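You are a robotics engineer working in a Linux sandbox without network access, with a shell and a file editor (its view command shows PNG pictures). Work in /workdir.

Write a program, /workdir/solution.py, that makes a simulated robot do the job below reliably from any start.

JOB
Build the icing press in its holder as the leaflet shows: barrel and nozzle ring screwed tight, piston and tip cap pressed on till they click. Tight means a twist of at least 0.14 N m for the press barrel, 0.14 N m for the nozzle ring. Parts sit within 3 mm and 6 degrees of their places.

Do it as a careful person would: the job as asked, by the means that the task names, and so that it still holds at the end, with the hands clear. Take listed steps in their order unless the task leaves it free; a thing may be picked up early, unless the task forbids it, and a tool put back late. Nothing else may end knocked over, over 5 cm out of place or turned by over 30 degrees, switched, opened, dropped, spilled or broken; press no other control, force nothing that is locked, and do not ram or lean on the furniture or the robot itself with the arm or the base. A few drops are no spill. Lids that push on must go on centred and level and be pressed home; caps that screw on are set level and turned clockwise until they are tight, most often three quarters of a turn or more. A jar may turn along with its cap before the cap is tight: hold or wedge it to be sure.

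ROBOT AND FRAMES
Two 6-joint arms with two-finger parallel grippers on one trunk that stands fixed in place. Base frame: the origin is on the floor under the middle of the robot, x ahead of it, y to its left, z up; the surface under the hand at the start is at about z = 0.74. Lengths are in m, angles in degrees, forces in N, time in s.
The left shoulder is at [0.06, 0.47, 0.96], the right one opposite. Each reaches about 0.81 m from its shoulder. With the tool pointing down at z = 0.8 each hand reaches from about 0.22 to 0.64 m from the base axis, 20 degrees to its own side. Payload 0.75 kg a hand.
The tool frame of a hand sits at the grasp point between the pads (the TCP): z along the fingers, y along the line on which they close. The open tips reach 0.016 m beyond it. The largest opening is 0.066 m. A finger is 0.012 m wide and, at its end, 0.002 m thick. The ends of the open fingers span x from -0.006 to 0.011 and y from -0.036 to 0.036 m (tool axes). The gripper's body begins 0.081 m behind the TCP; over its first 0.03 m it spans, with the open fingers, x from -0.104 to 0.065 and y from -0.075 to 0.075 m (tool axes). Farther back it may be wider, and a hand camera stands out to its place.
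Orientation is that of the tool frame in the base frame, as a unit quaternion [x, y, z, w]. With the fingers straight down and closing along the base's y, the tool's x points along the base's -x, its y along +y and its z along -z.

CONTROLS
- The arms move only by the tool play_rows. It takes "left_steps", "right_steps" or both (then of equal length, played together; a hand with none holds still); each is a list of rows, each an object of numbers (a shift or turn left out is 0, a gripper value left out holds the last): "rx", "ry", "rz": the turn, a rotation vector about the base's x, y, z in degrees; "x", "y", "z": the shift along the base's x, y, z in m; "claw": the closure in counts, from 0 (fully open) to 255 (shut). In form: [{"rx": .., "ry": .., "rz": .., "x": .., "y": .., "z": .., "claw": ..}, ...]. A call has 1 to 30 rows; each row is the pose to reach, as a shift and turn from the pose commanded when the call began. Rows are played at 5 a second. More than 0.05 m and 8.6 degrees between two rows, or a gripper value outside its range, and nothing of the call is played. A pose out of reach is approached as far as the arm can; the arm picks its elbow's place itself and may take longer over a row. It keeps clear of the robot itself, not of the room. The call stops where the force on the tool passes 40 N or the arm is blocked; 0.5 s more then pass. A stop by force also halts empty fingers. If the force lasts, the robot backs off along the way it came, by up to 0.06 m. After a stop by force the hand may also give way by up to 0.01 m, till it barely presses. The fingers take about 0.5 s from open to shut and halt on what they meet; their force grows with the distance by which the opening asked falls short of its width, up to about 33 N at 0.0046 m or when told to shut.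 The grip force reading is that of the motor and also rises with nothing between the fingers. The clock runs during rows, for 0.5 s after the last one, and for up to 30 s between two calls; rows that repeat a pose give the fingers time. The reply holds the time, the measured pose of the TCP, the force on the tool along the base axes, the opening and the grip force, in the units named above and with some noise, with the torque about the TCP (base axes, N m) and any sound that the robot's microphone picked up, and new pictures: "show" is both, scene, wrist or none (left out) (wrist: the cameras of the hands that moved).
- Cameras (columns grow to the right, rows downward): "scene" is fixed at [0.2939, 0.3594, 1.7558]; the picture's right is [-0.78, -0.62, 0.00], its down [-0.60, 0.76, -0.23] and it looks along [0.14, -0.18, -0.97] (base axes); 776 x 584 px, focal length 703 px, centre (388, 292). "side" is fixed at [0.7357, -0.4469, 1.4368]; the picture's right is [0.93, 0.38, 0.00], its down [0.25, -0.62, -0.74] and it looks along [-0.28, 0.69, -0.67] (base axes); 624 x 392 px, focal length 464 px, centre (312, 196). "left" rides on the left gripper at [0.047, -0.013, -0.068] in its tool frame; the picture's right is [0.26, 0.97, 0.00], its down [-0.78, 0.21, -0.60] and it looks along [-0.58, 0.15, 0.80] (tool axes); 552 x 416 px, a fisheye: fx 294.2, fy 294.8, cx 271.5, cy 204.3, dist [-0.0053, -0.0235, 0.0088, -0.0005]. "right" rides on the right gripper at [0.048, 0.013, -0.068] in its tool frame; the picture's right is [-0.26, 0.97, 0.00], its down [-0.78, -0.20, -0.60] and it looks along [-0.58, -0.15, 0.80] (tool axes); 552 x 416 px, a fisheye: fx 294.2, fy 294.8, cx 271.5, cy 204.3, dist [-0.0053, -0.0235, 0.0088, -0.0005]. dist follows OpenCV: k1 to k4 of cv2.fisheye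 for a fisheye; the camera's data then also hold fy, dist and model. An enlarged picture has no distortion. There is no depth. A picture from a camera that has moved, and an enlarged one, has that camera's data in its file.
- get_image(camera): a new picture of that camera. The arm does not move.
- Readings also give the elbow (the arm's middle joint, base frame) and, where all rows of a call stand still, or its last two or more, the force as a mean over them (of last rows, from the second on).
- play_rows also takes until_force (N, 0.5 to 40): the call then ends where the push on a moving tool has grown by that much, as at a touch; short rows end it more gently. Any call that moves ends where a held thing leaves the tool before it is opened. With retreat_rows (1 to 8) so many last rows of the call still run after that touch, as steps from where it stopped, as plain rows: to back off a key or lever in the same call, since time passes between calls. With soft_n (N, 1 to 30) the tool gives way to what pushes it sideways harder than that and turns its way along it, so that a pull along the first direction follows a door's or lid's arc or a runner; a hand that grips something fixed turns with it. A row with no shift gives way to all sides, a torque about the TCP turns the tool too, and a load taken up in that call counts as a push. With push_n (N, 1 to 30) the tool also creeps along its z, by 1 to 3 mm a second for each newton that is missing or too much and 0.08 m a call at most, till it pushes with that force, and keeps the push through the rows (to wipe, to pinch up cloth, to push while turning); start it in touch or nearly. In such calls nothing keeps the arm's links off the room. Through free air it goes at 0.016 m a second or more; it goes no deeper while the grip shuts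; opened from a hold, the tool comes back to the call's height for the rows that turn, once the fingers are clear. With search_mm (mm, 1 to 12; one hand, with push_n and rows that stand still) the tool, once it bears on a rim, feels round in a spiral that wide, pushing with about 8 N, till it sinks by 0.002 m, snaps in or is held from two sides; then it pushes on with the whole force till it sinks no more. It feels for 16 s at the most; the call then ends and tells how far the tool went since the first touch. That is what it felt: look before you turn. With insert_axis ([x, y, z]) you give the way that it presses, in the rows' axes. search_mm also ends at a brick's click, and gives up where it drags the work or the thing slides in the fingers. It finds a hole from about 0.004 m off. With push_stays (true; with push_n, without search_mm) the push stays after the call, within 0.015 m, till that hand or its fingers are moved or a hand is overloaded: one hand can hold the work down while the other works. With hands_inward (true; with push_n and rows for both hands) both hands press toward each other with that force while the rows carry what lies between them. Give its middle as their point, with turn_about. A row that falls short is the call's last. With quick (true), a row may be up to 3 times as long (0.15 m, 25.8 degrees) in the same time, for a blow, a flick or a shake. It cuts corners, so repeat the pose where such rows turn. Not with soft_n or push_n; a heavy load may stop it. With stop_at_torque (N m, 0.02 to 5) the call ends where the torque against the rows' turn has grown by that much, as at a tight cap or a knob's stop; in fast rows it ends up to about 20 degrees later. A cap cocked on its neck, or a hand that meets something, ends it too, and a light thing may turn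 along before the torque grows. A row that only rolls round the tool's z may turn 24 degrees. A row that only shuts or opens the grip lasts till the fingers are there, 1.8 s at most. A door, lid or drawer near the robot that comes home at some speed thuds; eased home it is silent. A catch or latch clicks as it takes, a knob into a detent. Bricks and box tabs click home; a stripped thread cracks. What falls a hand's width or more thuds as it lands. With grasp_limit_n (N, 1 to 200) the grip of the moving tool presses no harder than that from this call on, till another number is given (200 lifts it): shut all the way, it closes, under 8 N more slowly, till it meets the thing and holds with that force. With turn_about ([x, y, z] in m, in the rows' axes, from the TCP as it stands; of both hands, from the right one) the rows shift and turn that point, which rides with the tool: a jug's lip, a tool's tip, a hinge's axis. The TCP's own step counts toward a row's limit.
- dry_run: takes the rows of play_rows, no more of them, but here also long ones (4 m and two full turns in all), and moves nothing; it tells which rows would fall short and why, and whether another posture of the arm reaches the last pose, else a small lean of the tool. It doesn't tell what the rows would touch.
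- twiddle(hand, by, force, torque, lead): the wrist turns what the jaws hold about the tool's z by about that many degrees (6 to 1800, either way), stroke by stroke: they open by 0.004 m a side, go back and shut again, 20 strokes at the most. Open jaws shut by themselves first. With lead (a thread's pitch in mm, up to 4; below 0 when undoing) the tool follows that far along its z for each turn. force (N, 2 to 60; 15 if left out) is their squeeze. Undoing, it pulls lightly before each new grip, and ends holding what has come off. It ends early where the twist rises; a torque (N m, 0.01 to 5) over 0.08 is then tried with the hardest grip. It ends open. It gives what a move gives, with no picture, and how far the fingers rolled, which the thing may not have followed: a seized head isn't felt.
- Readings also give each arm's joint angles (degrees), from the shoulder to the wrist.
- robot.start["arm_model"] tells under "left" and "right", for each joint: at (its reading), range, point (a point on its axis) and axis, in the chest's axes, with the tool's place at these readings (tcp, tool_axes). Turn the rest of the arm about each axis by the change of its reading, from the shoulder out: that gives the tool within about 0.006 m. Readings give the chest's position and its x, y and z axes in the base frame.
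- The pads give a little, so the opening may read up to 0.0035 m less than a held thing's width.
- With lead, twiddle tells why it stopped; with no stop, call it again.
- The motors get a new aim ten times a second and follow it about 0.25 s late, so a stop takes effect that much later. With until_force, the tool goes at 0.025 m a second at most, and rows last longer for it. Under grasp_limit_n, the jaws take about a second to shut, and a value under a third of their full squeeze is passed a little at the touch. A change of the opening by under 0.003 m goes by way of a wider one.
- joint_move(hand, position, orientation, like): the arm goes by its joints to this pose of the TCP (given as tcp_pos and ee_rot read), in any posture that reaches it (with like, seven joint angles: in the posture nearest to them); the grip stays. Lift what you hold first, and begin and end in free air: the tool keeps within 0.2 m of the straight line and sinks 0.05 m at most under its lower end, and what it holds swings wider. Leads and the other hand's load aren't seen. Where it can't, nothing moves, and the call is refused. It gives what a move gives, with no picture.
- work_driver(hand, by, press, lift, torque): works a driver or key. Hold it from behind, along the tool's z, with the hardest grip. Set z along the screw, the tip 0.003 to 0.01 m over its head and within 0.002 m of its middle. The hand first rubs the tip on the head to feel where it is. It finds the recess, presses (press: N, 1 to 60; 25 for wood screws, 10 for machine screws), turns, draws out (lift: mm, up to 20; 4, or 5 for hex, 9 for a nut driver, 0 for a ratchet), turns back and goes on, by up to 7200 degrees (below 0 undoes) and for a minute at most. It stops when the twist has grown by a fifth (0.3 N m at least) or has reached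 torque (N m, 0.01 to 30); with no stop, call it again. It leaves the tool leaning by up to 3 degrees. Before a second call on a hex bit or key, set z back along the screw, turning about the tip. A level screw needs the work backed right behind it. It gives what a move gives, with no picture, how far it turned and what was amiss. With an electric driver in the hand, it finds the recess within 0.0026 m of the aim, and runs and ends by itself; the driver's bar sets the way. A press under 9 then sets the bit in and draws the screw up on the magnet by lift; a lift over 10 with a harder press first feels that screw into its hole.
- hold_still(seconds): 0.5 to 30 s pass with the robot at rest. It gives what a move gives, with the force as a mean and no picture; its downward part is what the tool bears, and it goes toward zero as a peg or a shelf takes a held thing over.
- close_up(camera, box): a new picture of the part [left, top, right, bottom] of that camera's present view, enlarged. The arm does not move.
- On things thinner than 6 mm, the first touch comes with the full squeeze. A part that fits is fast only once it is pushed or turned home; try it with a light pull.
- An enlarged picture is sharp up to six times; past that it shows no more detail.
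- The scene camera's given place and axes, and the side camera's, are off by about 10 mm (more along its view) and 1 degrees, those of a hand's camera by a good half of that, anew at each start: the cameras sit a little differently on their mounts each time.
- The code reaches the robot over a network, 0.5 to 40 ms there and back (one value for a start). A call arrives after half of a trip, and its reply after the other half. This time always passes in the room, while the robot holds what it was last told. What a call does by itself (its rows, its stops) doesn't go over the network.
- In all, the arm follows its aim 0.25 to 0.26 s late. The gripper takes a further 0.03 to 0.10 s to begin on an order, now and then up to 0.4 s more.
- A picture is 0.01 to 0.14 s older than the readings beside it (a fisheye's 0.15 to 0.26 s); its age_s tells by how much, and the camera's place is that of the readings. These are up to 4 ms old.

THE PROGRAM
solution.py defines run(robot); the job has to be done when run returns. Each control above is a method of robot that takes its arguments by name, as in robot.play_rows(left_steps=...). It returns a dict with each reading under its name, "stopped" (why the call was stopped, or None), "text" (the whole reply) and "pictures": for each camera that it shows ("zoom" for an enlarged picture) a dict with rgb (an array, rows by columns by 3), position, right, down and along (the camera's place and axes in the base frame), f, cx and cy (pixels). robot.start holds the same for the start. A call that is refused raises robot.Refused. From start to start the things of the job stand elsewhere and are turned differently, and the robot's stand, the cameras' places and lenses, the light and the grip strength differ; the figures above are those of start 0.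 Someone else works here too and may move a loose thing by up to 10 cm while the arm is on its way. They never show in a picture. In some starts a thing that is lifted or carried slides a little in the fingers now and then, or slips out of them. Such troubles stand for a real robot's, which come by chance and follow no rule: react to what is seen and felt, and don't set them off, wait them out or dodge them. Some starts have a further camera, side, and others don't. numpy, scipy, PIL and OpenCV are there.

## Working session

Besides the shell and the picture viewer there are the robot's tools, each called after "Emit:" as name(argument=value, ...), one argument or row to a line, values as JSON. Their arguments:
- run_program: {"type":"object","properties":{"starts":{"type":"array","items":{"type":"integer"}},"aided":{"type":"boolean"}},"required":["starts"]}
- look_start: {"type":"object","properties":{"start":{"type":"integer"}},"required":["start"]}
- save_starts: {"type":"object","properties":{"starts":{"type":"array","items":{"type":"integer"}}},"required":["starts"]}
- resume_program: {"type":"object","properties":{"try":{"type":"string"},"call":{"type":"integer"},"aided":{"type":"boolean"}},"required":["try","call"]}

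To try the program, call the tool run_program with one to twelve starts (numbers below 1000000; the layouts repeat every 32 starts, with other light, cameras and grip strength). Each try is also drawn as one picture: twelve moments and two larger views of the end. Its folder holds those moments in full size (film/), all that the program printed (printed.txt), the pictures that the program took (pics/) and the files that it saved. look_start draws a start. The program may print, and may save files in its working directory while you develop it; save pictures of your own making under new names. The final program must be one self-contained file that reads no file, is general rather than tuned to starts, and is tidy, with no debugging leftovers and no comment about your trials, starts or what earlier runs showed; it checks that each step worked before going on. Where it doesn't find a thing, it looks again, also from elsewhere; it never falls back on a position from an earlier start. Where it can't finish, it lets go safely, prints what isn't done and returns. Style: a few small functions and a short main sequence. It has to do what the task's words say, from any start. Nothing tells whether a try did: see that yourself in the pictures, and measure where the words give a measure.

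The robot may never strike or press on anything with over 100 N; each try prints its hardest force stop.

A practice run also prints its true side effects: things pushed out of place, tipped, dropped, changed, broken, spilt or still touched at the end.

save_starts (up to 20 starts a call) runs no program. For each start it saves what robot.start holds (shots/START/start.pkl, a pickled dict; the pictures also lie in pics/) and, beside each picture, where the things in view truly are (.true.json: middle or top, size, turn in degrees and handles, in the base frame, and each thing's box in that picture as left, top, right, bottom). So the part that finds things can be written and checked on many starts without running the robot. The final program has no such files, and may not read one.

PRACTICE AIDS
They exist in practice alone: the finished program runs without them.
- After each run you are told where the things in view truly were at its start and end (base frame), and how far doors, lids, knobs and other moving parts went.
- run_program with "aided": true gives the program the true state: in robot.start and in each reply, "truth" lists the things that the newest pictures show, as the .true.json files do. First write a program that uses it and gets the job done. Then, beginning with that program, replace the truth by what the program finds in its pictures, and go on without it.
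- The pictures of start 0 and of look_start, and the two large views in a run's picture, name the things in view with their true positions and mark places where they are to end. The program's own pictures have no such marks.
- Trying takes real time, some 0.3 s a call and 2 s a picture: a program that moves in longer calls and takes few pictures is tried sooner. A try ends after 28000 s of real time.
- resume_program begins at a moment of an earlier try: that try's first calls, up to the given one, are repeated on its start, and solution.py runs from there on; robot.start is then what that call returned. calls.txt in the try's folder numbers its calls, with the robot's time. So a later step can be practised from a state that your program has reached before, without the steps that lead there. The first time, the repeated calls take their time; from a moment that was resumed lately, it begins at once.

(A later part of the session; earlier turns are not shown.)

View /workdir/view/scenes0.png

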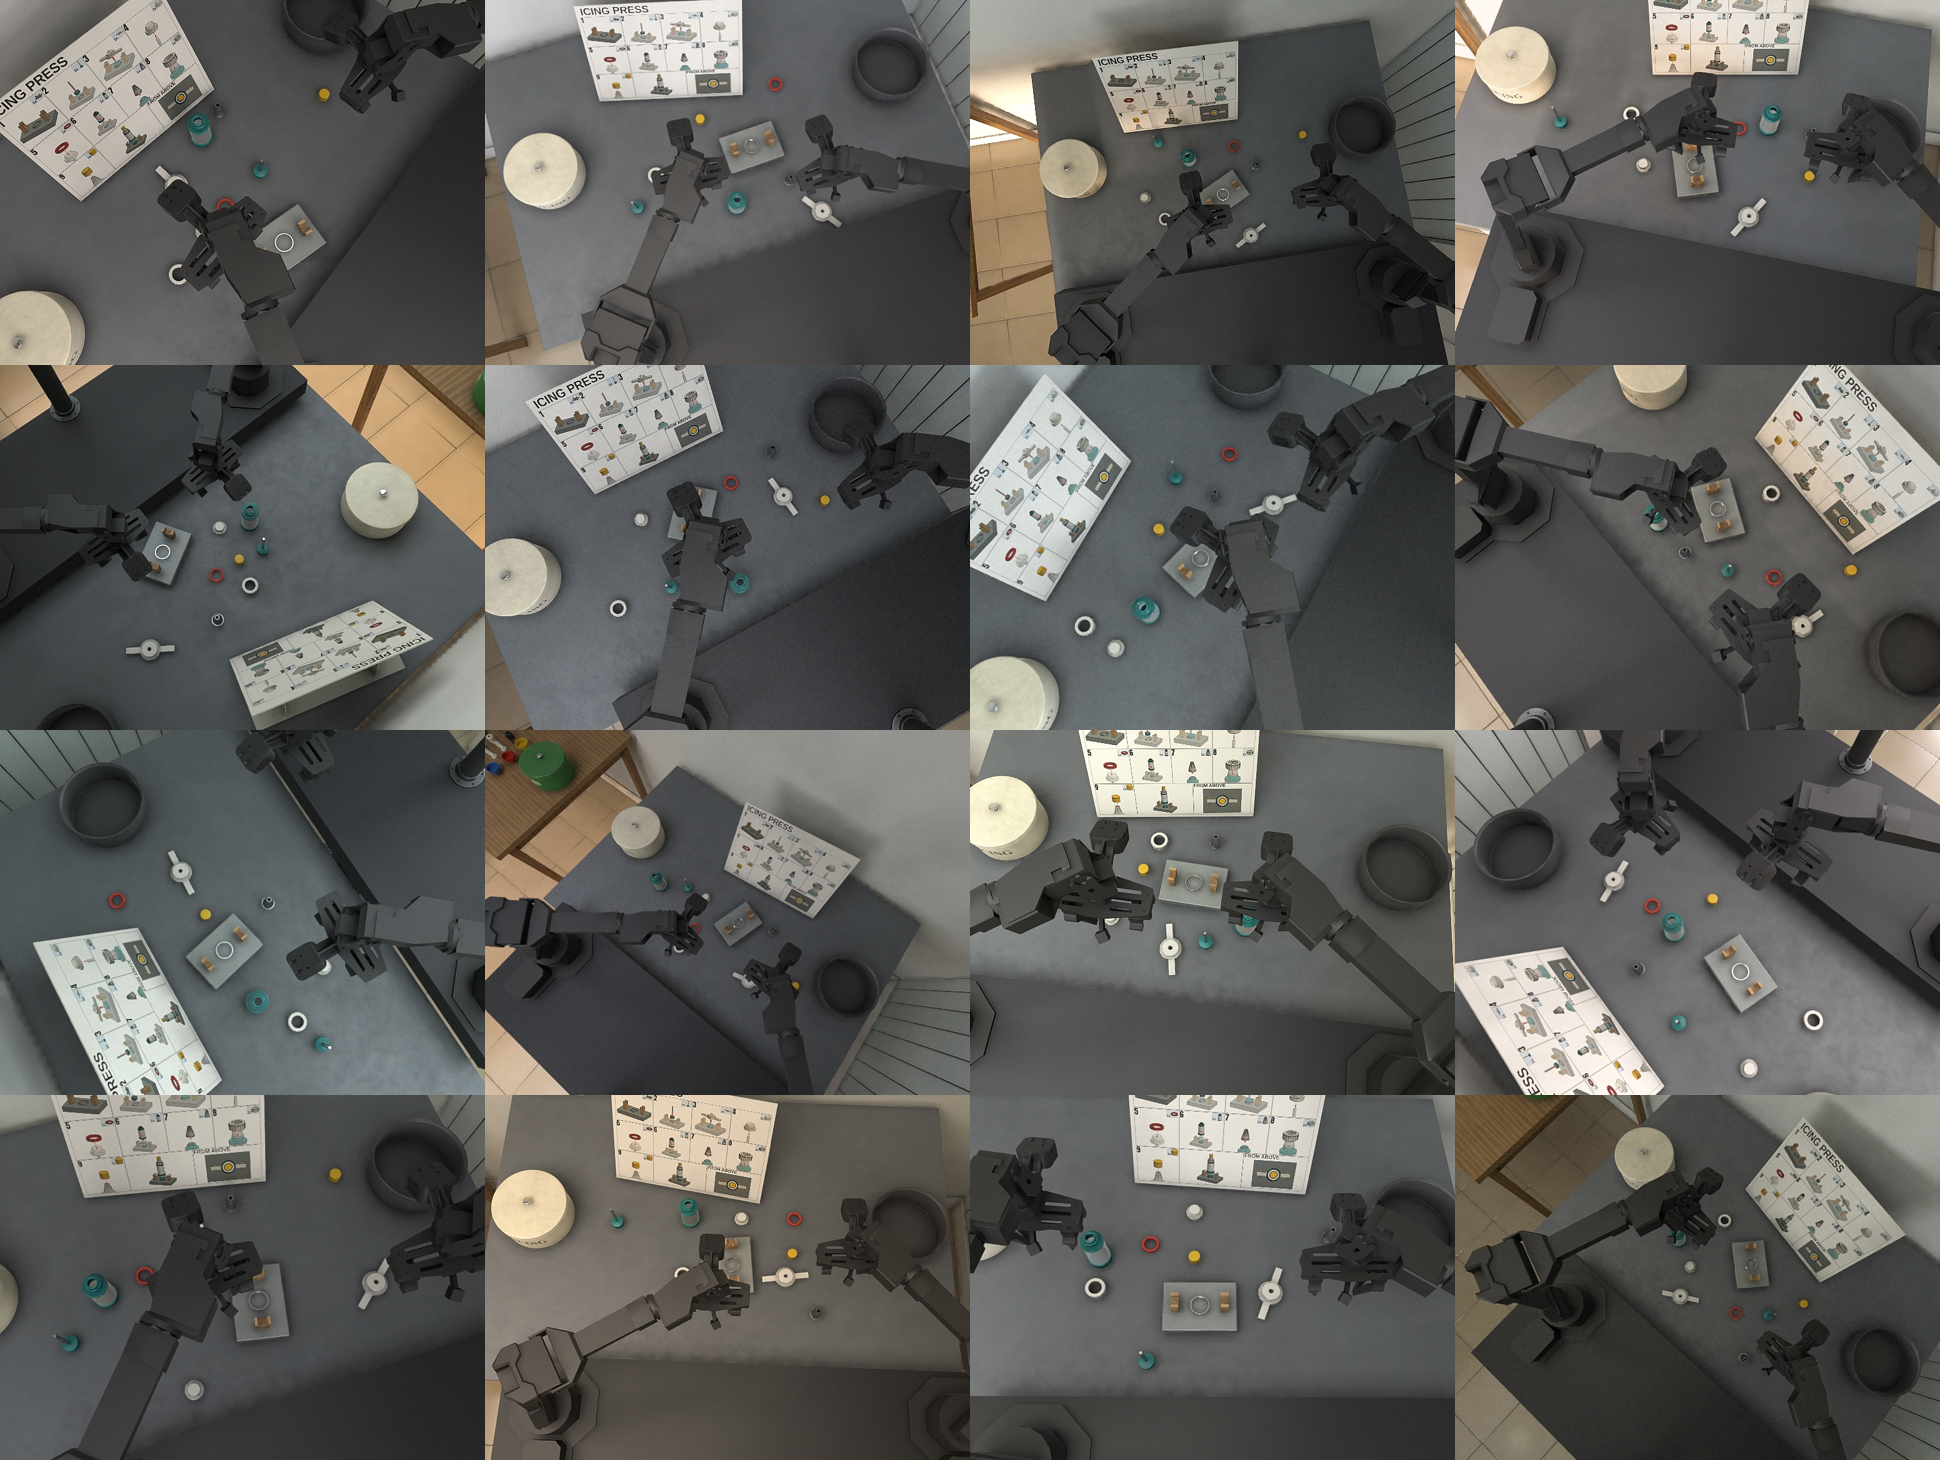

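```bash
cd /workdir; cat > solution.py <<'E'
import numpy as np, pickle
def run(robot):
    r=robot.play_rows(left_steps=[{"y":0.04*i,"x":-0.015*i} for i in range(1,8)],right_steps=[{"y":-0.04*i,"x":-0.01*i} for i in range(1,8)])
    print(r['text'])
    out=[]
    for cam,box in [('scene',[0,0,350,330]),('scene',[0,140,160,320]),('scene',[100,20,260,180]),('scene',[200,0,350,200]),('scene',[100,130,260,300]),
        ('scene',[380,310,540,450]),('scene',[290,150,390,250]),('scene',[240,250,400,400]),
        ('side',[180,145,290,225]),('side',[255,180,345,265]),('side',[290,140,400,230]),('side',[310,215,410,310]),('side',[170,330,250,380])]:
        r=robot.close_up(camera=cam,box=box)
        out.append(r)
    print(r['text'],{k:v for k,v in r['pictures']['zoom'].items() if k!='rgb'},r['pictures']['zoom']['rgb'].shape, r.keys())
    print(r.get('truth'))
E
```

```text
(no output)
```

Emit:
run_program(
  starts=[0],
  aided=true,
)

```text
start 0: the program ran to its end; ended at 2 s after 14 calls; force stops 0; side effects: none; picture: runs/003_start0/film.png
truly, at the start (base frame, m): press holder middle [0.291, 0.214, 0.774], turned 74.0 degrees; plunger middle [0.439, 0.113, 0.789], turned 136.0 degrees; winged press head middle [0.571, 0.264, 0.75], turned 176.0 degrees; piston seal middle [0.448, 0.231, 0.744], turned -143.0 degrees; star nozzle middle [0.615, 0.056, 0.76], turned 154.0 degrees; piston middle [0.451, 0.306, 0.75], turned -63.0 degrees; press barrel middle [0.605, 0.133, 0.793], turned -177.0 degrees; nozzle ring middle [0.431, 0.415, 0.749], turned -131.0 degrees; tip cap middle [0.438, -0.139, 0.75], turned 109.0 degrees; cake tin middle [0.57, -0.31, 0.777], turned -90.0 degrees
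truly, at the end (base frame, m): press holder middle [0.291, 0.214, 0.774], turned 74.0 degrees; plunger middle [0.439, 0.113, 0.789], turned 136.0 degrees; winged press head middle [0.571, 0.264, 0.75], turned 176.0 degrees; piston seal middle [0.448, 0.231, 0.744], turned -143.0 degrees; star nozzle middle [0.615, 0.056, 0.76], turned 154.0 degrees; piston middle [0.451, 0.306, 0.75], turned -63.0 degrees; press barrel middle [0.605, 0.133, 0.793], turned -177.0 degrees; nozzle ring middle [0.431, 0.415, 0.749], turned -131.0 degrees; tip cap middle [0.438, -0.139, 0.75], turned 109.0 degrees; cake tin middle [0.57, -0.31, 0.777], turned -90.0 degrees; lid middle [0.58, 0.71, 0.828], turned -90.0 degrees; biscuit tin middle [0.58, 0.71, 0.782], turned -90.0 degrees
05]
right_gripper_width: 0.066
right_grasp_force: 0.0
right_joint angles: [30.8, -19.2, 0.0, 116.1, 0.1, 83.8, 30.4]
right_elbow: [0.024, -0.4921, 1.263]
left joints allow a turn about the tool's z of: [140.0, -210.0]
right joints allow a turn about the tool's z of: [140.0, -200.0]
chest position: [0.0, 0.0001, 0.96]
chest axes: [[1.0, 0.0, 0.0], [0.0, 1.0, 0.0], [0.0, 0.0, 1.0]]
7.80 times; it has an f, cx and cy of its own {'position': array([ 0.7357, -0.4469,  1.4368]), 'right': array([0.9251, 0.3798, 0.    ]), 'down': array([ 0.2534, -0.6171, -0.745 ]), 'along': array([-0.2829,  0.6892, -0.6671]), 'f': 3616.8, 'cx': 1107.6, 'cy': -1044.2, 'age_s': 0.027} (392, 624, 3) dict_keys(['stopped', 'text', '7.80 times; it has an f, cx and cy of its own', 'truth', 'pictures'])
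[{'name': 'press holder', 'centre': [0.291, 0.214, 0.774], 'size': [0.16, 0.11, 0.068], 'yaw': 74.0, 'tilt': 0, 'foot_top_z': [0.74, 0.808]}, {'name': 'plunger', 'centre': [0.439, 0.113, 0.789], 'size': [0.034, 0.034, 0.098], 'yaw': 136.0, 'tilt': 0, 'foot_top_z': [0.74, 0.838]}, {'name': 'winged press head', 'centre': [0.571, 0.264, 0.75], 'size': [0.128, 0.054, 0.02], 'yaw': 176.0, 'tilt': 0, 'foot_top_z': [0.74, 0.76]}, {'name': 'piston seal', 'centre': [0.448, 0.231, 0.744], 'size': [0.041, 0.041, 0.008], 'yaw': -143.0, 'tilt': 0, 'foot_top_z': [0.74, 0.748]}, {'name': 'star nozzle', 'centre': [0.615, 0.056, 0.76], 'size': [0.032, 0.032, 0.04], 'yaw': 154.0, 'tilt': 0, 'foot_top_z': [0.74, 0.78]}, {'name': 'piston', 'centre': [0.451, 0.306, 0.75], 'size': [0.039, 0.039, 0.02], 'yaw': -63.0, 'tilt': 0, 'foot_top_z': [0.74, 0.76]}, {'name': 'press barrel', 'centre': [0.605, 0.133, 0.793], 'size': [0.054, 0.054, 0.106], 'yaw': -177.0, 'tilt': 0, 'foot_top_z': [0.74, 0.846]}, {'name': 'nozzle ring', 'centre': [0.431, 0.415, 0.749], 'size': [0.044, 0.044, 0.018], 'yaw': -131.0, 'tilt': 0, 'foot_top_z': [0.74, 0.758]}, {'name': 'tip cap', 'centre': [0.438, -0.139, 0.75], 'size': [0.026, 0.026, 0.02], 'yaw': 109.0, 'tilt': 0, 'foot_top_z': [0.74, 0.76]}, {'name': 'cake tin', 'centre': [0.57, -0.31, 0.777], 'size': [0.21, 0.207, 0.075], 'yaw': -90.0, 'tilt': 0, 'foot_top_z': [0.74, 0.815]}, {'name': 'lid', 'centre': [0.58, 0.71, 0.828], 'size': [0.202, 0.202, 0.034], 'yaw': -90.0, 'tilt': 0, 'foot_top_z': [0.811, 0.845], 'handles': [[0.58, 0.71, 0.84]]}, {'name': 'biscuit tin', 'centre': [0.58, 0.71, 0.782], 'size': [0.196, 0.196, 0.085], 'yaw': -90.0, 'tilt': 0, 'foot_top_z': [0.74, 0.825]}]
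```

```bash
cd /workdir; ls runs/003_start0 runs/003_start0/pics; cat runs/003_start0/calls.txt | head -3; head -20 runs/003_start0/printed.txt; cat > dev/mont.py <<'E'
import sys
from PIL import Image
def mont(files,out,cols,w=None):
    ims=[Image.open(f).convert('RGB') if isinstance(f,str) else Image.fromarray(f) for f in files]
    if w: ims=[im.resize((w,int(im.height*w/im.width)),Image.LANCZOS) for im in ims]
    W=max(i.width for i in ims);H=max(i.height for i in ims)
    M=Image.new('RGB',(W*cols,H*((len(ims)+cols-1)//cols)))
    for i,im in enumerate(ims): M.paste(im,(W*(i%cols),H*(i//cols)))
    M.save(out); print(M.size)
if __name__=='__main__':
    mont(sys.argv[4:],sys.argv[1],int(sys.argv[2]),int(sys.argv[3]))
E
f=($(ls runs/003_start0/pics/*zoom*.png)); python3 dev/mont.py view/a.png 2 0 ${f[@]:1:4};  python3 dev/mont.py view/b.png 3 0 ${f[@]:5:8}
```

```text
runs/003_start0:
calls.txt
film
film.png
pics
printed.txt
solution.py

runs/003_start0/pics:
000_left.json
000_left.png
000_right.json
000_right.png
000_scene.json
000_scene.png
000_side.json
000_side.png
002_zoom.json
002_zoom.png
003_zoom.json
003_zoom.png
004_zoom.json
004_zoom.png
005_zoom.json
005_zoom.png
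006_zoom.json
006_zoom.png
007_zoom.json
007_zoom.png
008_zoom.json
008_zoom.png
009_zoom.json
009_zoom.png
010_zoom.json
010_zoom.png
011_zoom.json
011_zoom.png
012_zoom.json
012_zoom.png
013_zoom.json
013_zoom.png
014_zoom.json
014_zoom.png
1 2.0 s play_rows
2 2.0 s close_up
3 2.0 s close_up
time_s: 2.0
left_tcp_pos: [0.252, 0.5972, 1.0267]
left_ee_rot: [0.0, 1.0, -0.004, -0.007]
left_ft_force: [-1.6, -1.3, -1.3]
left_ft_torque: [-0.02, -0.01, 0.03]
left_gripper_width: 0.066
left_grasp_force: 0.2
left_joint angles: [-33.5, -23.4, 0.0, 119.6, 0.0, 84.8, -33.5]
left_elbow: [0.006, 0.4339, 1.259]
right_tcp_pos: [0.2772, -0.3399, 1.0273]
right_ee_rot: [-0.003, 1.0, -0.002, -0.005]
right_ft_force: [1.2, 1.3, 0.8]
right_ft_torque: [0.06, -0.03, -0.05]
right_gripper_width: 0.066
right_grasp_force: 0.0
right_joint angles: [30.8, -19.2, 0.0, 116.1, 0.1, 83.8, 30.4]
right_elbow: [0.024, -0.4921, 1.263]
left joints allow a turn about the tool's z of: [140.0, -210.0]
right joints allow a turn about the tool's z of: [140.0, -200.0]
chest position: [0.0, 0.0001, 0.96]
(1552, 1168)
(2328, 1752)
```

View /workdir/view/a.png

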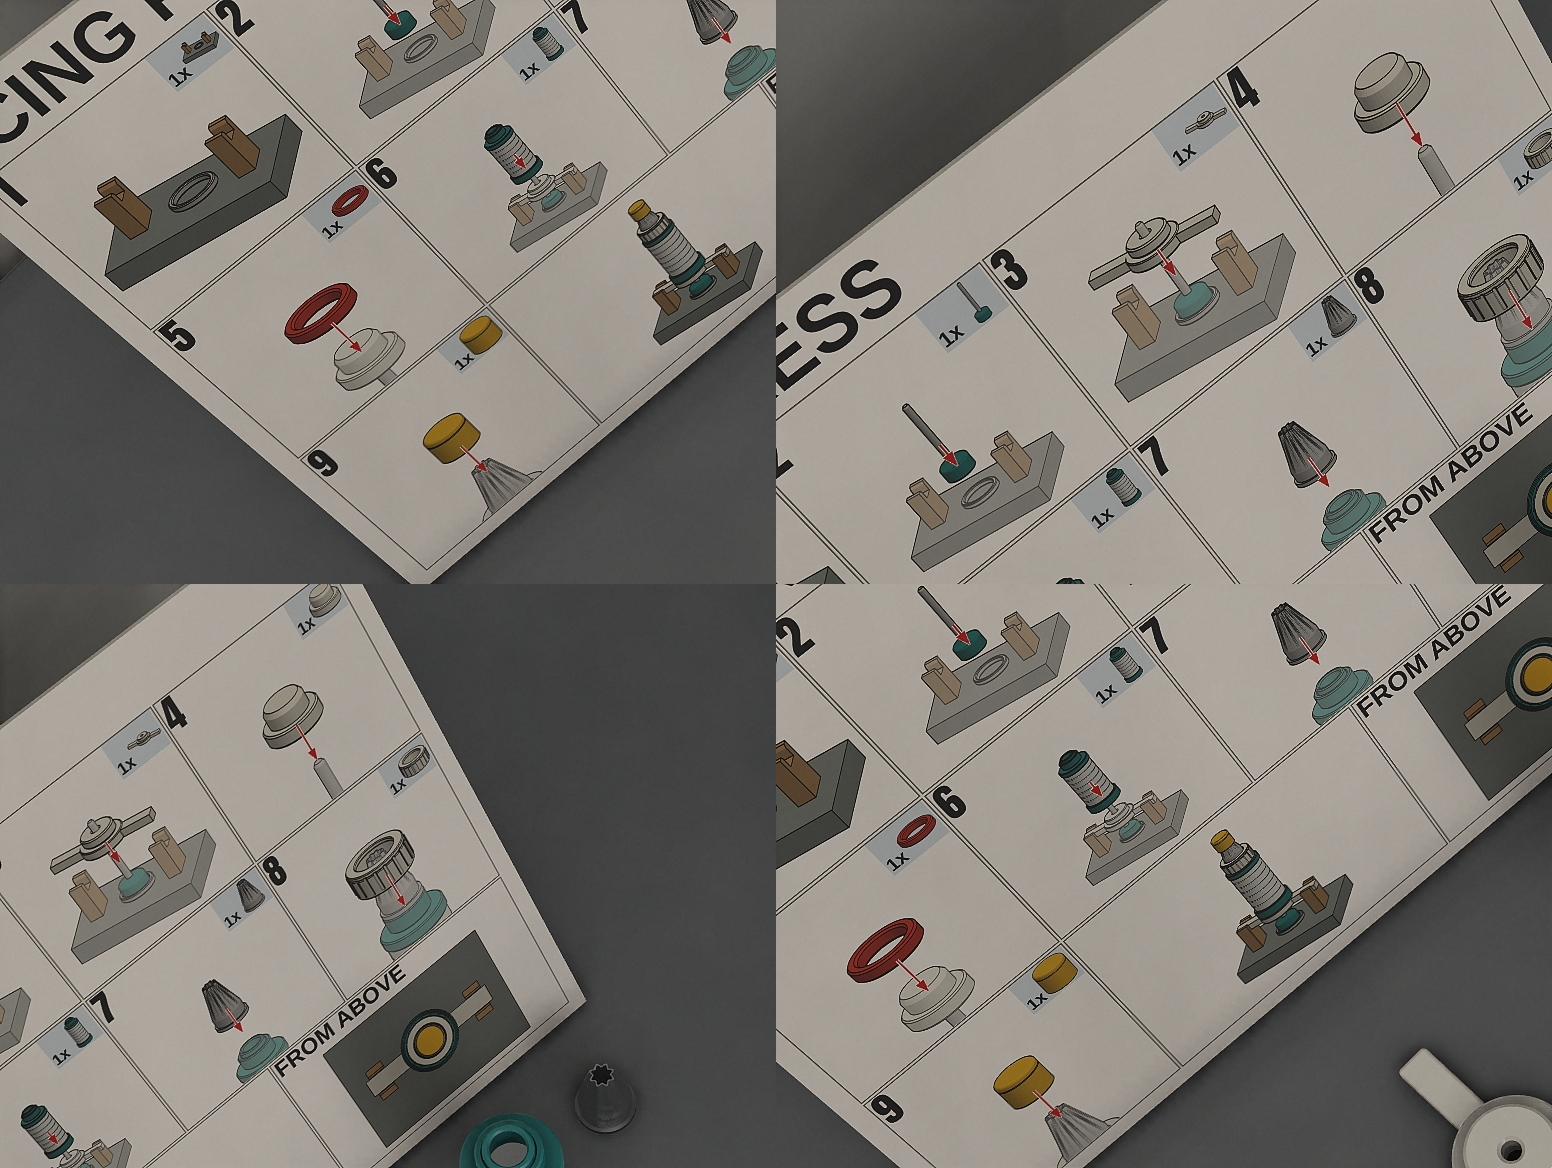

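View /workdir/view/b.png

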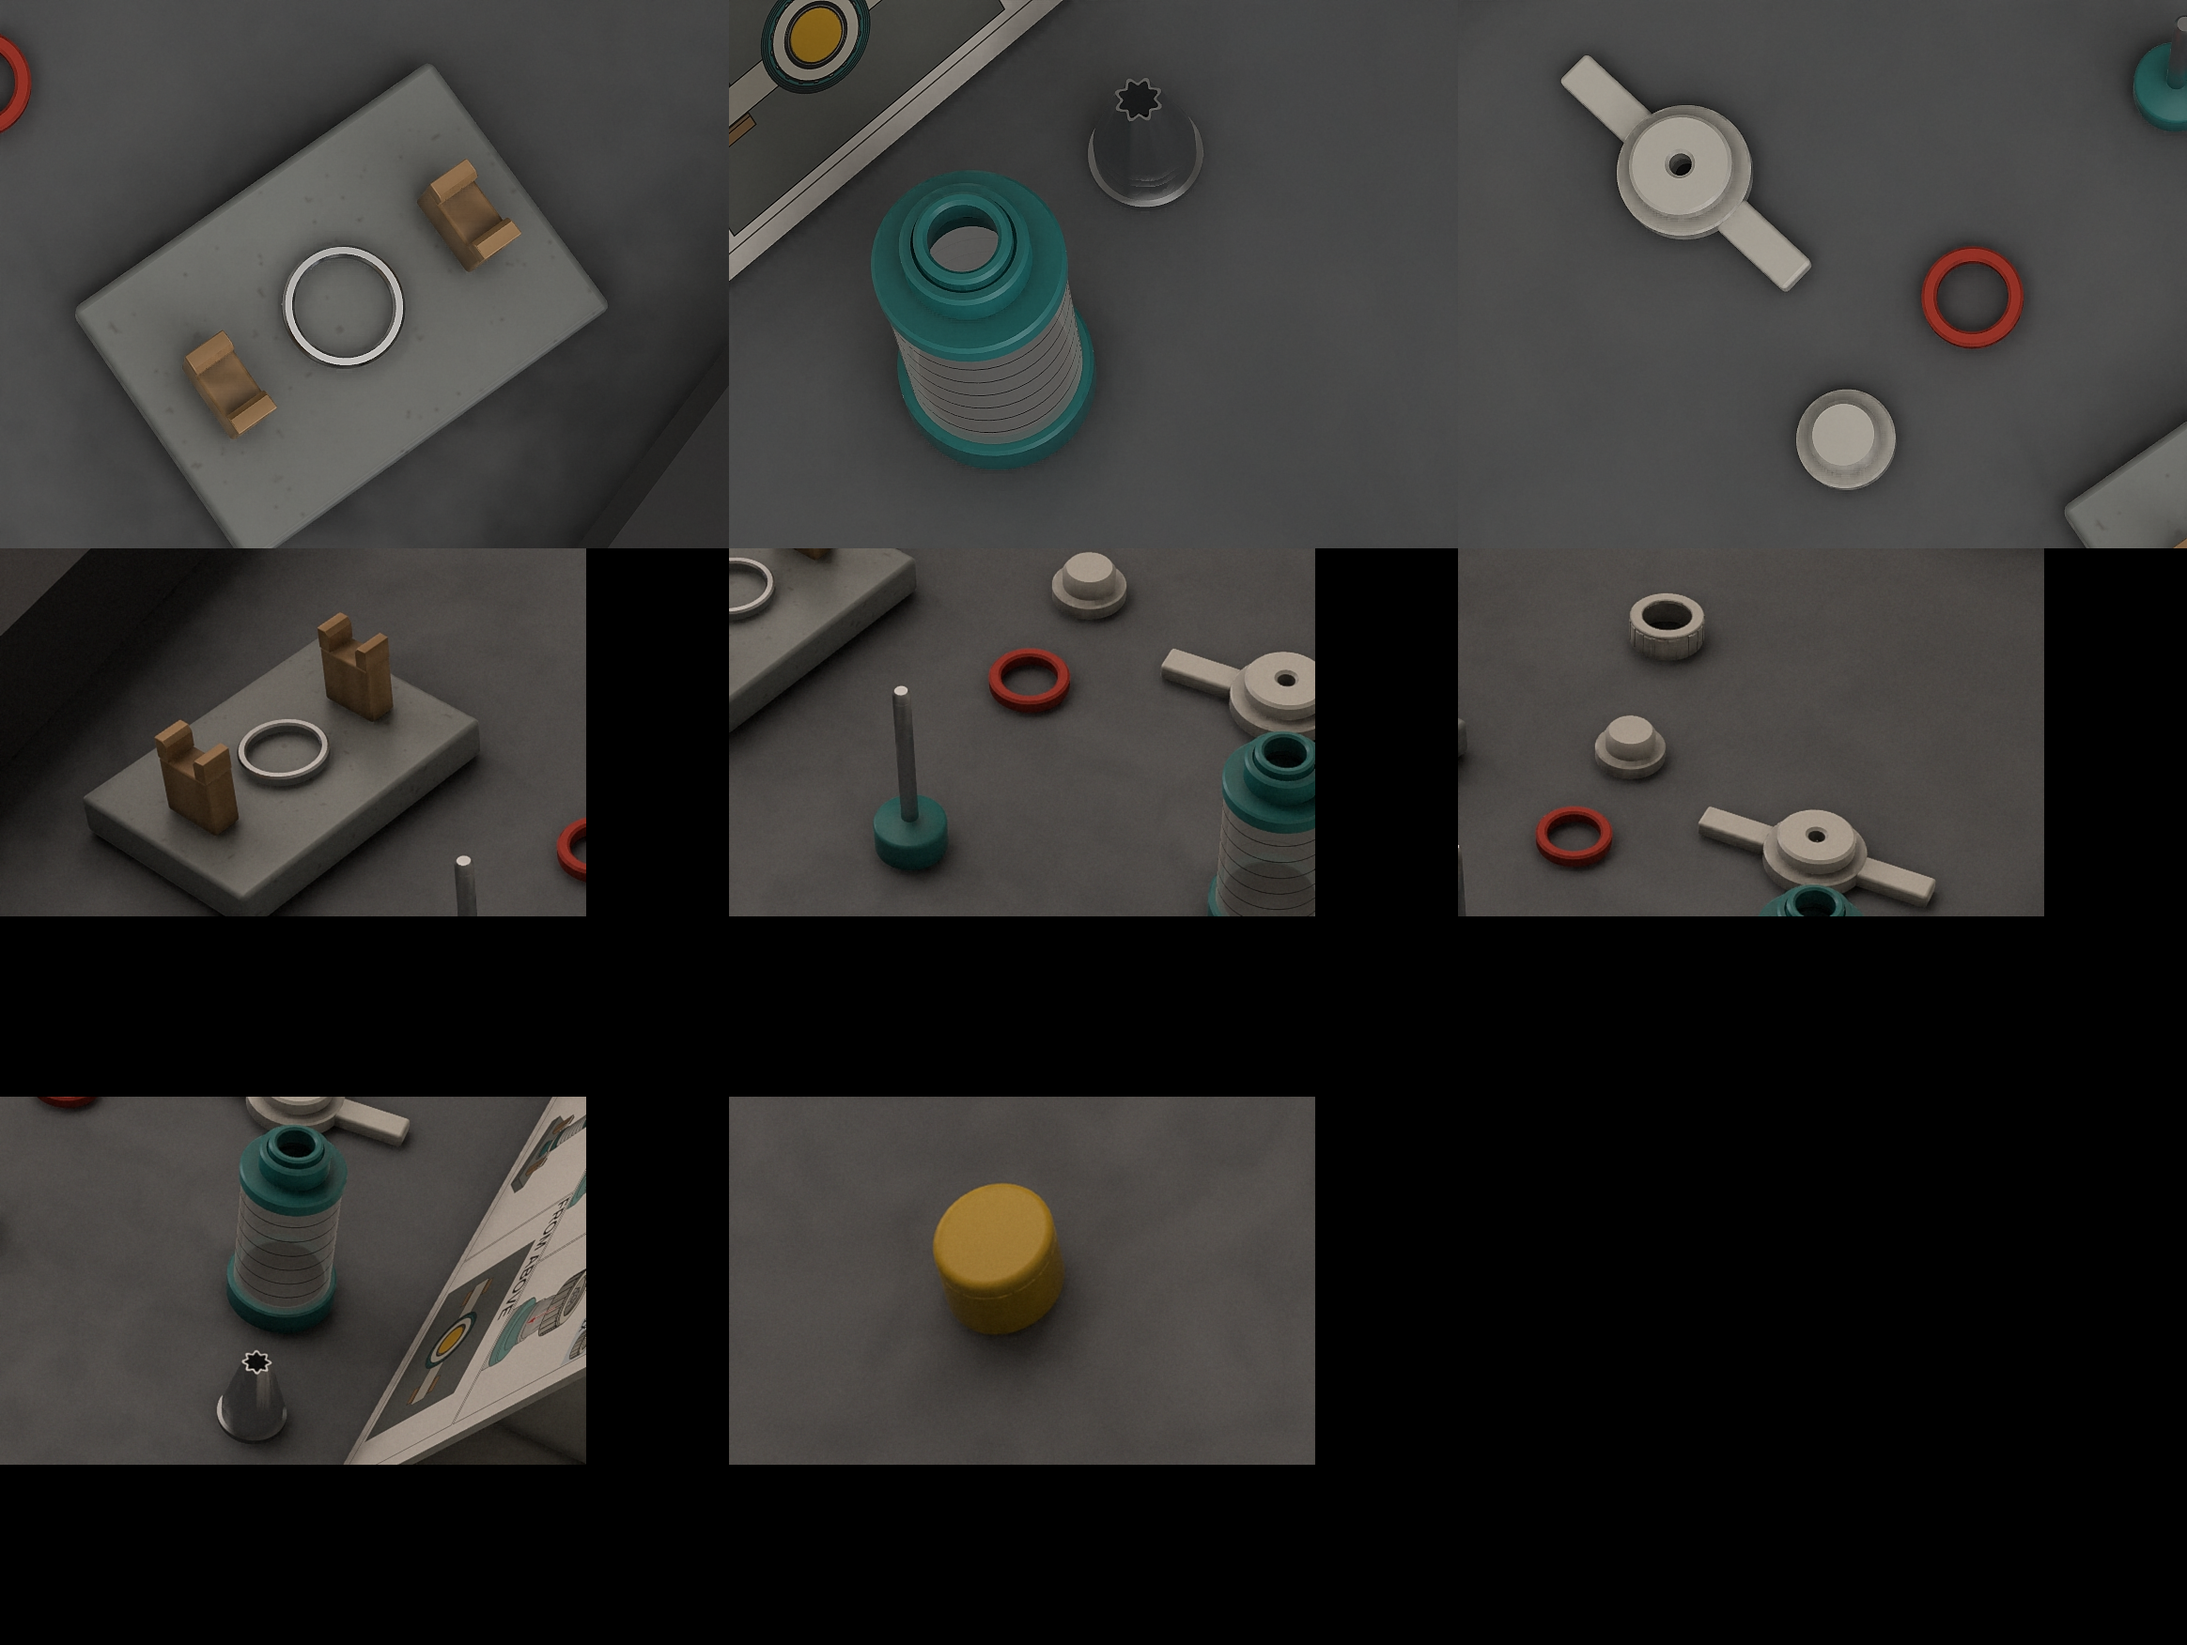

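```bash
cd /workdir; cat > dev/reach.py <<'E'
import json,glob,pickle,numpy as np
np.set_printoptions(precision=3,suppress=True)
for s in range(32):
    th={}
    for f in glob.glob(f'shots/{s}/pics/*.true.json'):
        for t in json.load(open(f))['things']: th[t['name']]=t
    d=pickle.load(open(f'shots/{s}/start.pkl','rb'))
    m=d['arm_model']; c=np.array(d['chest position'])
    L=np.array(m['left']['point'][1])+c; R=np.array(m['right']['point'][1])+c
    P=np.array(m['left']['point'])
    lens=[np.linalg.norm(P[3]-P[1]),np.linalg.norm(P[5]-P[3]),np.linalg.norm(m['left']['tcp']-P[5])]
    o=''
    for n in ['press holder','plunger','winged press head','piston','piston seal','press barrel','star nozzle','nozzle ring','tip cap']:
        p=np.array(th[n]['centre'])
        o+=f" {n.split()[-1][:4]} {np.linalg.norm((p-L)[:2])*100:.0f}/{np.linalg.norm((p-R)[:2])*100:.0f}"
    print(s,L,np.array(lens) if s<2 else '',th['press holder']['foot_top_z'][0],o)
E
python3 dev/reach.py
```

```text
0 [0.06 0.47 0.96] [0.306 0.3   0.2  ] 0.74  hold 34/72 plun 52/70 head 55/89 pist 42/87 seal 46/80 barr 64/81 nozz 69/76 ring 38/96 cap 72/50
1 [0.06 0.47 0.96] [0.306 0.3   0.2  ] 0.74  hold 59/66 plun 36/94 head 58/43 pist 43/80 seal 80/69 barr 43/66 nozz 58/53 ring 44/90 cap 63/83
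2 [0.06 0.47 0.96]  0.74  hold 58/60 plun 63/89 head 57/45 pist 43/85 seal 74/66 barr 61/76 nozz 74/56 ring 39/76 cap 94/55
3 [0.06 0.47 0.96]  0.74  hold 45/71 plun 40/110 head 53/52 pist 36/83 seal 62/71 barr 69/67 nozz 78/60 ring 46/95 cap 72/49
4 [0.06 0.47 0.96]  0.74  hold 57/49 plun 50/76 head 82/49 pist 45/66 seal 58/63 barr 42/75 nozz 71/64 ring 61/72 cap 53/70
5 [0.06 0.47 0.96]  0.74  hold 53/83 plun 33/89 head 64/58 pist 53/97 seal 64/74 barr 36/70 nozz 76/66 ring 33/104 cap 69/46
6 [0.06 0.47 0.96]  0.74  hold 53/70 plun 76/70 head 66/47 pist 45/97 seal 81/56 barr 46/86 nozz 69/61 ring 54/101 cap 64/77
7 [0.06 0.47 0.96]  0.74  hold 52/72 plun 57/55 head 79/42 pist 52/89 seal 69/53 barr 36/73 nozz 45/63 ring 67/76 cap 88/61
8 [0.06 0.47 0.96]  0.74  hold 63/72 plun 41/94 head 79/57 pist 38/76 seal 92/71 barr 54/84 nozz 55/59 ring 45/88 cap 69/65
9 [0.06 0.47 0.96]  0.74  hold 63/69 plun 49/89 head 67/47 pist 54/83 seal 46/73 barr 41/95 nozz 76/65 ring 39/68 cap 84/45
10 [0.06 0.47 0.96]  0.74  hold 62/63 plun 58/50 head 50/56 pist 41/73 seal 89/49 barr 69/46 nozz 74/69 ring 64/78 cap 55/75
11 [0.06 0.47 0.96]  0.74  hold 49/71 plun 66/80 head 84/45 pist 55/92 seal 73/50 barr 66/57 nozz 74/67 ring 36/87 cap 58/50
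12 [0.06 0.47 0.96]  0.74  hold 47/68 plun 37/106 head 66/45 pist 25/80 seal 48/93 barr 44/101 nozz 67/81 ring 59/86 cap 83/65
13 [0.06 0.47 0.96]  0.74  hold 56/66 plun 51/100 head 66/53 pist 68/74 seal 79/65 barr 60/84 nozz 69/40 ring 45/75 cap 72/57
14 [0.06 0.47 0.96]  0.74  hold 43/72 plun 27/79 head 57/61 pist 62/87 seal 50/90 barr 44/98 nozz 77/60 ring 36/95 cap 51/79
15 [0.06 0.47 0.96]  0.74  hold 58/78 plun 62/60 head 33/76 pist 38/84 seal 51/64 barr 40/94 nozz 56/49 ring 57/95 cap 74/64
16 [0.06 0.47 0.96]  0.74  hold 68/69 plun 56/78 head 88/46 pist 45/86 seal 89/57 barr 48/59 nozz 52/64 ring 67/50 cap 76/52
17 [0.06 0.47 0.96]  0.74  hold 50/71 plun 38/103 head 61/48 pist 36/87 seal 64/75 barr 61/85 nozz 67/63 ring 54/99 cap 71/59
18 [0.06 0.47 0.96]  0.74  hold 50/84 plun 41/108 head 68/53 pist 23/94 seal 34/76 barr 66/75 nozz 84/65 ring 52/69 cap 43/67
19 [0.06 0.47 0.96]  0.74  hold 62/62 plun 39/83 head 90/46 pist 53/79 seal 68/44 barr 56/53 nozz 74/48 ring 44/65 cap 76/58
20 [0.06 0.47 0.96]  0.74  hold 54/83 plun 49/65 head 51/53 pist 46/93 seal 34/83 barr 53/97 nozz 86/63 ring 38/93 cap 63/71
21 [0.06 0.47 0.96]  0.74  hold 55/70 plun 71/59 head 63/48 pist 41/97 seal 46/85 barr 37/86 nozz 65/73 ring 43/65 cap 64/54
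22 [0.06 0.47 0.96]  0.74  hold 58/66 plun 51/78 head 41/69 pist 49/87 seal 71/47 barr 32/83 nozz 75/62 ring 38/103 cap 62/77
23 [0.06 0.47 0.96]  0.74  hold 64/78 plun 57/88 head 77/47 pist 41/63 seal 53/49 barr 57/67 nozz 67/62 ring 48/78 cap 49/63
24 [0.06 0.47 0.96]  0.74  hold 54/69 plun 40/89 head 74/51 pist 48/86 seal 83/59 barr 57/92 nozz 84/46 ring 31/80 cap 66/78
25 [0.06 0.47 0.96]  0.74  hold 44/100 plun 48/57 head 60/60 pist 53/70 seal 63/73 barr 40/80 nozz 72/58 ring 53/85 cap 42/72
26 [0.06 0.47 0.96]  0.74  hold 63/70 plun 74/61 head 73/43 pist 54/54 seal 89/36 barr 51/88 nozz 87/52 ring 42/80 cap 80/49
27 [0.06 0.47 0.96]  0.74  hold 47/72 plun 64/75 head 67/62 pist 35/82 seal 82/54 barr 57/92 nozz 52/53 ring 28/89 cap 58/53
28 [0.06 0.47 0.96]  0.74  hold 55/79 plun 45/101 head 65/57 pist 32/107 seal 39/80 barr 29/86 nozz 38/90 ring 48/94 cap 49/59
29 [0.06 0.47 0.96]  0.74  hold 48/65 plun 44/100 head 88/68 pist 32/82 seal 71/53 barr 62/81 nozz 63/56 ring 52/92 cap 85/52
30 [0.06 0.47 0.96]  0.74  hold 50/68 plun 26/83 head 58/44 pist 37/79 seal 64/76 barr 46/86 nozz 75/50 ring 41/96 cap 65/69
31 [0.06 0.47 0.96]  0.74  hold 59/71 plun 48/80 head 45/64 pist 56/88 seal 65/79 barr 60/47 nozz 56/57 ring 31/84 cap 82/62
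```

```bash
cd /workdir
cat > dev/base0.py <<'E'
import numpy as np, pickle, time
from scipy.spatial.transform import Rotation as Rot
np.set_printoptions(precision=4,suppress=True,linewidth=200)
class Bot:
    def __init__(s,robot):
        s.r=robot; s.last=robot.start
    def pose(s,h): return np.array(s.last[h+'_tcp_pos']),Rot.from_quat(s.last[h+'_ee_rot']).as_matrix()
    def rows(s,h,rows,**k):
        s.last=s.r.play_rows(**{h+'_steps':rows},**k); return s.last
    def go(s,h,p,R=None,**k):
        p0,R0=s.pose(h)
        d=np.array(p)-p0; w=np.zeros(3) if R is None else Rot.from_matrix(R@R0.T).as_rotvec(degrees=True)
        n=int(max(np.linalg.norm(d)/0.035,np.linalg.norm(w)/7.5,1))+1
        r=s.rows(h,[dict(zip(['x','y','z','rx','ry','rz'],map(float,np.r_[d,w]*i/n))) for i in range(1,n+1)],**k)
        if r['stopped']: print('STOP',r['stopped'])
        return r
def tool(az,tilt):
    return (Rot.from_euler('z',az,degrees=True)*Rot.from_euler('y',180-tilt,degrees=True)).as_matrix()
def proj(c,P):
    v=np.array(P)-c['position']; x,y,z=v@c['right'],v@c['down'],v@c['along']
    if 'dist' in c:
        r=np.hypot(x,y);t=np.arctan2(r,z);k=c['dist'];td=t*(1+k[0]*t**2+k[1]*t**4+k[2]*t**6+k[3]*t**8)
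        return np.array([c['cx']+c['f']*td*x/r,c['cy']+c['fy']*td*y/r])
    return np.array([c['cx']+c['f']*x/z,c['cy']+c['f']*y/z])
def zoom(robot,name,c,P,size):
    u=proj(c,P); H,W=c['rgb'].shape[:2]; h=max(size*c['f']/np.linalg.norm(np.array(P)-c['position']),H/6)/2; w=h*W/H
    box=[max(0,u[0]-w),max(0,u[1]-h),min(W,u[0]+w),min(H,u[1]+h)]
    return robot.close_up(camera=name,box=[int(b) for b in box])
E
cat dev/base0.py - > solution.py <<'E'
def run(robot):
    import os; print(os.getcwd())
    b=Bot(robot)
    t=time.time()
    b.go('left',[0.42,0.15,0.95],tool(-40,0))
    for ax in 'xyz':
        p0=b.pose('left')[0]; cum=0
        for st in [1]*7+[-1]*10+[1]*3:
            r=b.rows('left',[{ax:st*0.001}]); cum+=st
            print(ax,cum,(b.pose('left')[0]-p0)*1000,r['left_joint angles'],r['left_ft_force'])
    r=robot.hold_still(seconds=5); print(np.array(r['left_tcp_pos'])-p0)
    print(time.time()-t)
    b.go('left',[0.42,0.10,0.97],tool(0,0))
    b.go('right',[0.42,-0.10,1.03],tool(90,50))
    for az in [0,-45,-90,45,90]:
        b.go('left',[0.42,0.10,0.97],tool(az,0))
        c=robot.get_image(camera='right')['pictures']['right']
        print(b.pose('left'))
        r=zoom(robot,'right',c,b.pose('left')[0]+[0,0,0.03],0.14)
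    print(r['text'],{k:v for k,v in r['pictures']['zoom'].items() if k!='rgb'},{k:v for k,v in c.items() if k!='rgb'})
    robot.get_image(camera='left')
    b.rows('left',[{'claw':255}])
    zoom(robot,'right',c,b.pose('left')[0]+[0,0,0.03],0.14)
    robot.get_image(camera='left')
    robot.get_image(camera='side')
    print(time.time()-t)
E
```

```text
(no output)
```

Emit:
run_program(
  starts=[10],
  aided=true,
)

```text
start 10: the program ran to its end; ended at 68 s after 84 calls; force stops 0; side effects: none; picture: runs/004_start10/film.png
truly, at the start (base frame, m): press holder middle [0.472, 0.002, 0.774], turned -92.0 degrees; plunger middle [0.329, -0.047, 0.789], turned 118.0 degrees; winged press head middle [0.303, 0.035, 0.75], turned 12.0 degrees; piston seal middle [0.515, -0.299, 0.744], turned 78.0 degrees; star nozzle middle [0.599, -0.039, 0.76], turned 162.0 degrees; piston middle [0.363, 0.194, 0.75], turned 96.0 degrees; press barrel middle [0.383, -0.14, 0.793], turned 101.0 degrees; nozzle ring middle [0.583, 0.108, 0.749], turned -11.0 degrees; tip cap middle [0.498, 0.135, 0.75], turned -9.0 degrees
truly, at the end (base frame, m): press holder middle [0.472, 0.002, 0.774], turned -92.0 degrees; plunger middle [0.329, -0.047, 0.789], turned 118.0 degrees; winged press head middle [0.303, 0.035, 0.75], turned 12.0 degrees; piston seal middle [0.515, -0.299, 0.744], turned 78.0 degrees; star nozzle middle [0.599, -0.039, 0.76], turned 162.0 degrees; piston middle [0.363, 0.194, 0.75], turned 96.0 degrees; press barrel middle [0.383, -0.14, 0.793], turned 101.0 degrees; nozzle ring middle [0.583, 0.108, 0.749], turned -11.0 degrees; tip cap middle [0.498, 0.135, 0.75], turned -9.0 degrees; press leaflet middle [0.759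, 0.092, 0.873], turned -82.0 degrees
81.4, 1.0] [-2.2, 1.8, -0.9]
z 7 [-1.4  1.1  1.9] [41.1, 26.2, 0.0, 73.5, 1.2, 81.5, 1.0] [-0.8, 0.1, -0.6]
z 6 [-1.3  1.1  2. ] [41.1, 26.2, 0.0, 73.5, 1.2, 81.5, 1.0] [-0.3, 0.1, -0.7]
z 5 [-0.9  0.7  2. ] [41.1, 26.2, 0.0, 73.5, 1.2, 81.3, 1.0] [0.1, -0.7, -0.5]
z 4 [-0.1  0.2  2.3] [41.1, 26.2, 0.0, 73.5, 1.2, 81.1, 1.0] [-0.7, 0.1, 1.2]
z 3 [0.  0.1 2.2] [41.1, 26.2, 0.0, 73.5, 1.2, 81.0, 1.0] [1.5, -0.3, -0.2]
z 2 [ 0.3 -0.2  2.2] [41.1, 26.2, 0.0, 73.5, 1.2, 80.9, 1.0] [1.8, -0.4, 0.5]
z 1 [ 0.4 -0.6  2. ] [41.1, 26.2, 0.0, 73.5, 1.2, 80.8, 1.0] [0.7, 0.1, 0.6]
z 0 [ 0.7 -0.8  1.9] [41.1, 26.2, 0.0, 73.5, 1.2, 80.6, 1.0] [1.2, -0.4, 0.7]
z -1 [ 0.3 -0.3  0. ] [41.1, 26.2, 0.0, 73.9, 1.2, 80.3, 1.1] [0.8, -1.2, 1.6]
z -2 [ 0.4 -0.4 -0.1] [41.1, 26.2, 0.0, 73.9, 1.2, 80.3, 1.1] [-0.1, -0.7, 0.5]
z -3 [ 0.   0.1 -2.3] [41.1, 26.2, 0.0, 74.4, 1.2, 79.9, 1.1] [1.3, -0.8, 0.8]
z -2 [-0.2  0.2 -2.3] [41.1, 26.2, 0.0, 74.4, 1.2, 80.0, 1.1] [0.1, 0.1, 0.6]
z -1 [-0.8  0.3 -2.5] [41.1, 26.2, 0.0, 74.4, 1.2, 80.1, 1.1] [-1.0, 0.2, 0.2]
z 0 [-1.2  1.1 -2.4] [41.1, 26.2, 0.0, 74.4, 1.2, 80.4, 1.1] [-1.2, 1.0, -1.0]
[-0.0012  0.001  -0.0021]
34.85026812553406
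(array([0.422 , 0.0989, 0.9716]), array([[-1.   ,  0.002,  0.008],
       [ 0.002,  1.   ,  0.002],
       [-0.008,  0.002, -1.   ]]))
(array([0.4167, 0.0982, 0.9699]), array([[-0.7124,  0.7015, -0.0168],
       [ 0.7017,  0.7125, -0.0039],
       [ 0.0092, -0.0146, -0.9999]]))
(array([0.4185, 0.0987, 0.9681]), array([[ 0.0056,  0.9999, -0.0127],
       [ 1.    , -0.0057, -0.0014],
       [-0.0015, -0.0127, -0.9999]]))
(array([0.4221, 0.1032, 0.9707]), array([[-0.7113, -0.7028, -0.0126],
       [-0.7027,  0.7106,  0.0359],
       [-0.0163,  0.0344, -0.9993]]))
(array([0.4218, 0.0991, 0.9633]), array([[ 0.0056, -1.    , -0.0029],
       [-0.9996, -0.0057,  0.0283],
       [-0.0283,  0.0027, -0.9996]]))
2.66 times; it has an f, cx and cy of its own {'position': array([ 0.4066, -0.183 ,  1.0353]), 'right': array([-0.964 ,  0.1477,  0.2209]), 'down': array([0.23  , 0.0472, 0.972 ]), 'along': array([ 0.1332,  0.9879, -0.0794]), 'f': 782.9, 'cx': 219.5, 'cy': 352.0, 'age_s': 0.205} {'position': array([ 0.4065, -0.183 ,  1.0353]), 'right': array([-0.964 ,  0.1477,  0.2209]), 'down': array([0.23  , 0.0472, 0.972 ]), 'along': array([ 0.1332,  0.9879, -0.0794]), 'f': 294.2, 'cx': 271.5, 'cy': 204.3, 'fy': 294.8, 'dist': array([-0.0053, -0.0235,  0.0088, -0.0005]), 'model': 'fisheye', 'age_s': 0.208}
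63.81992435455322
```

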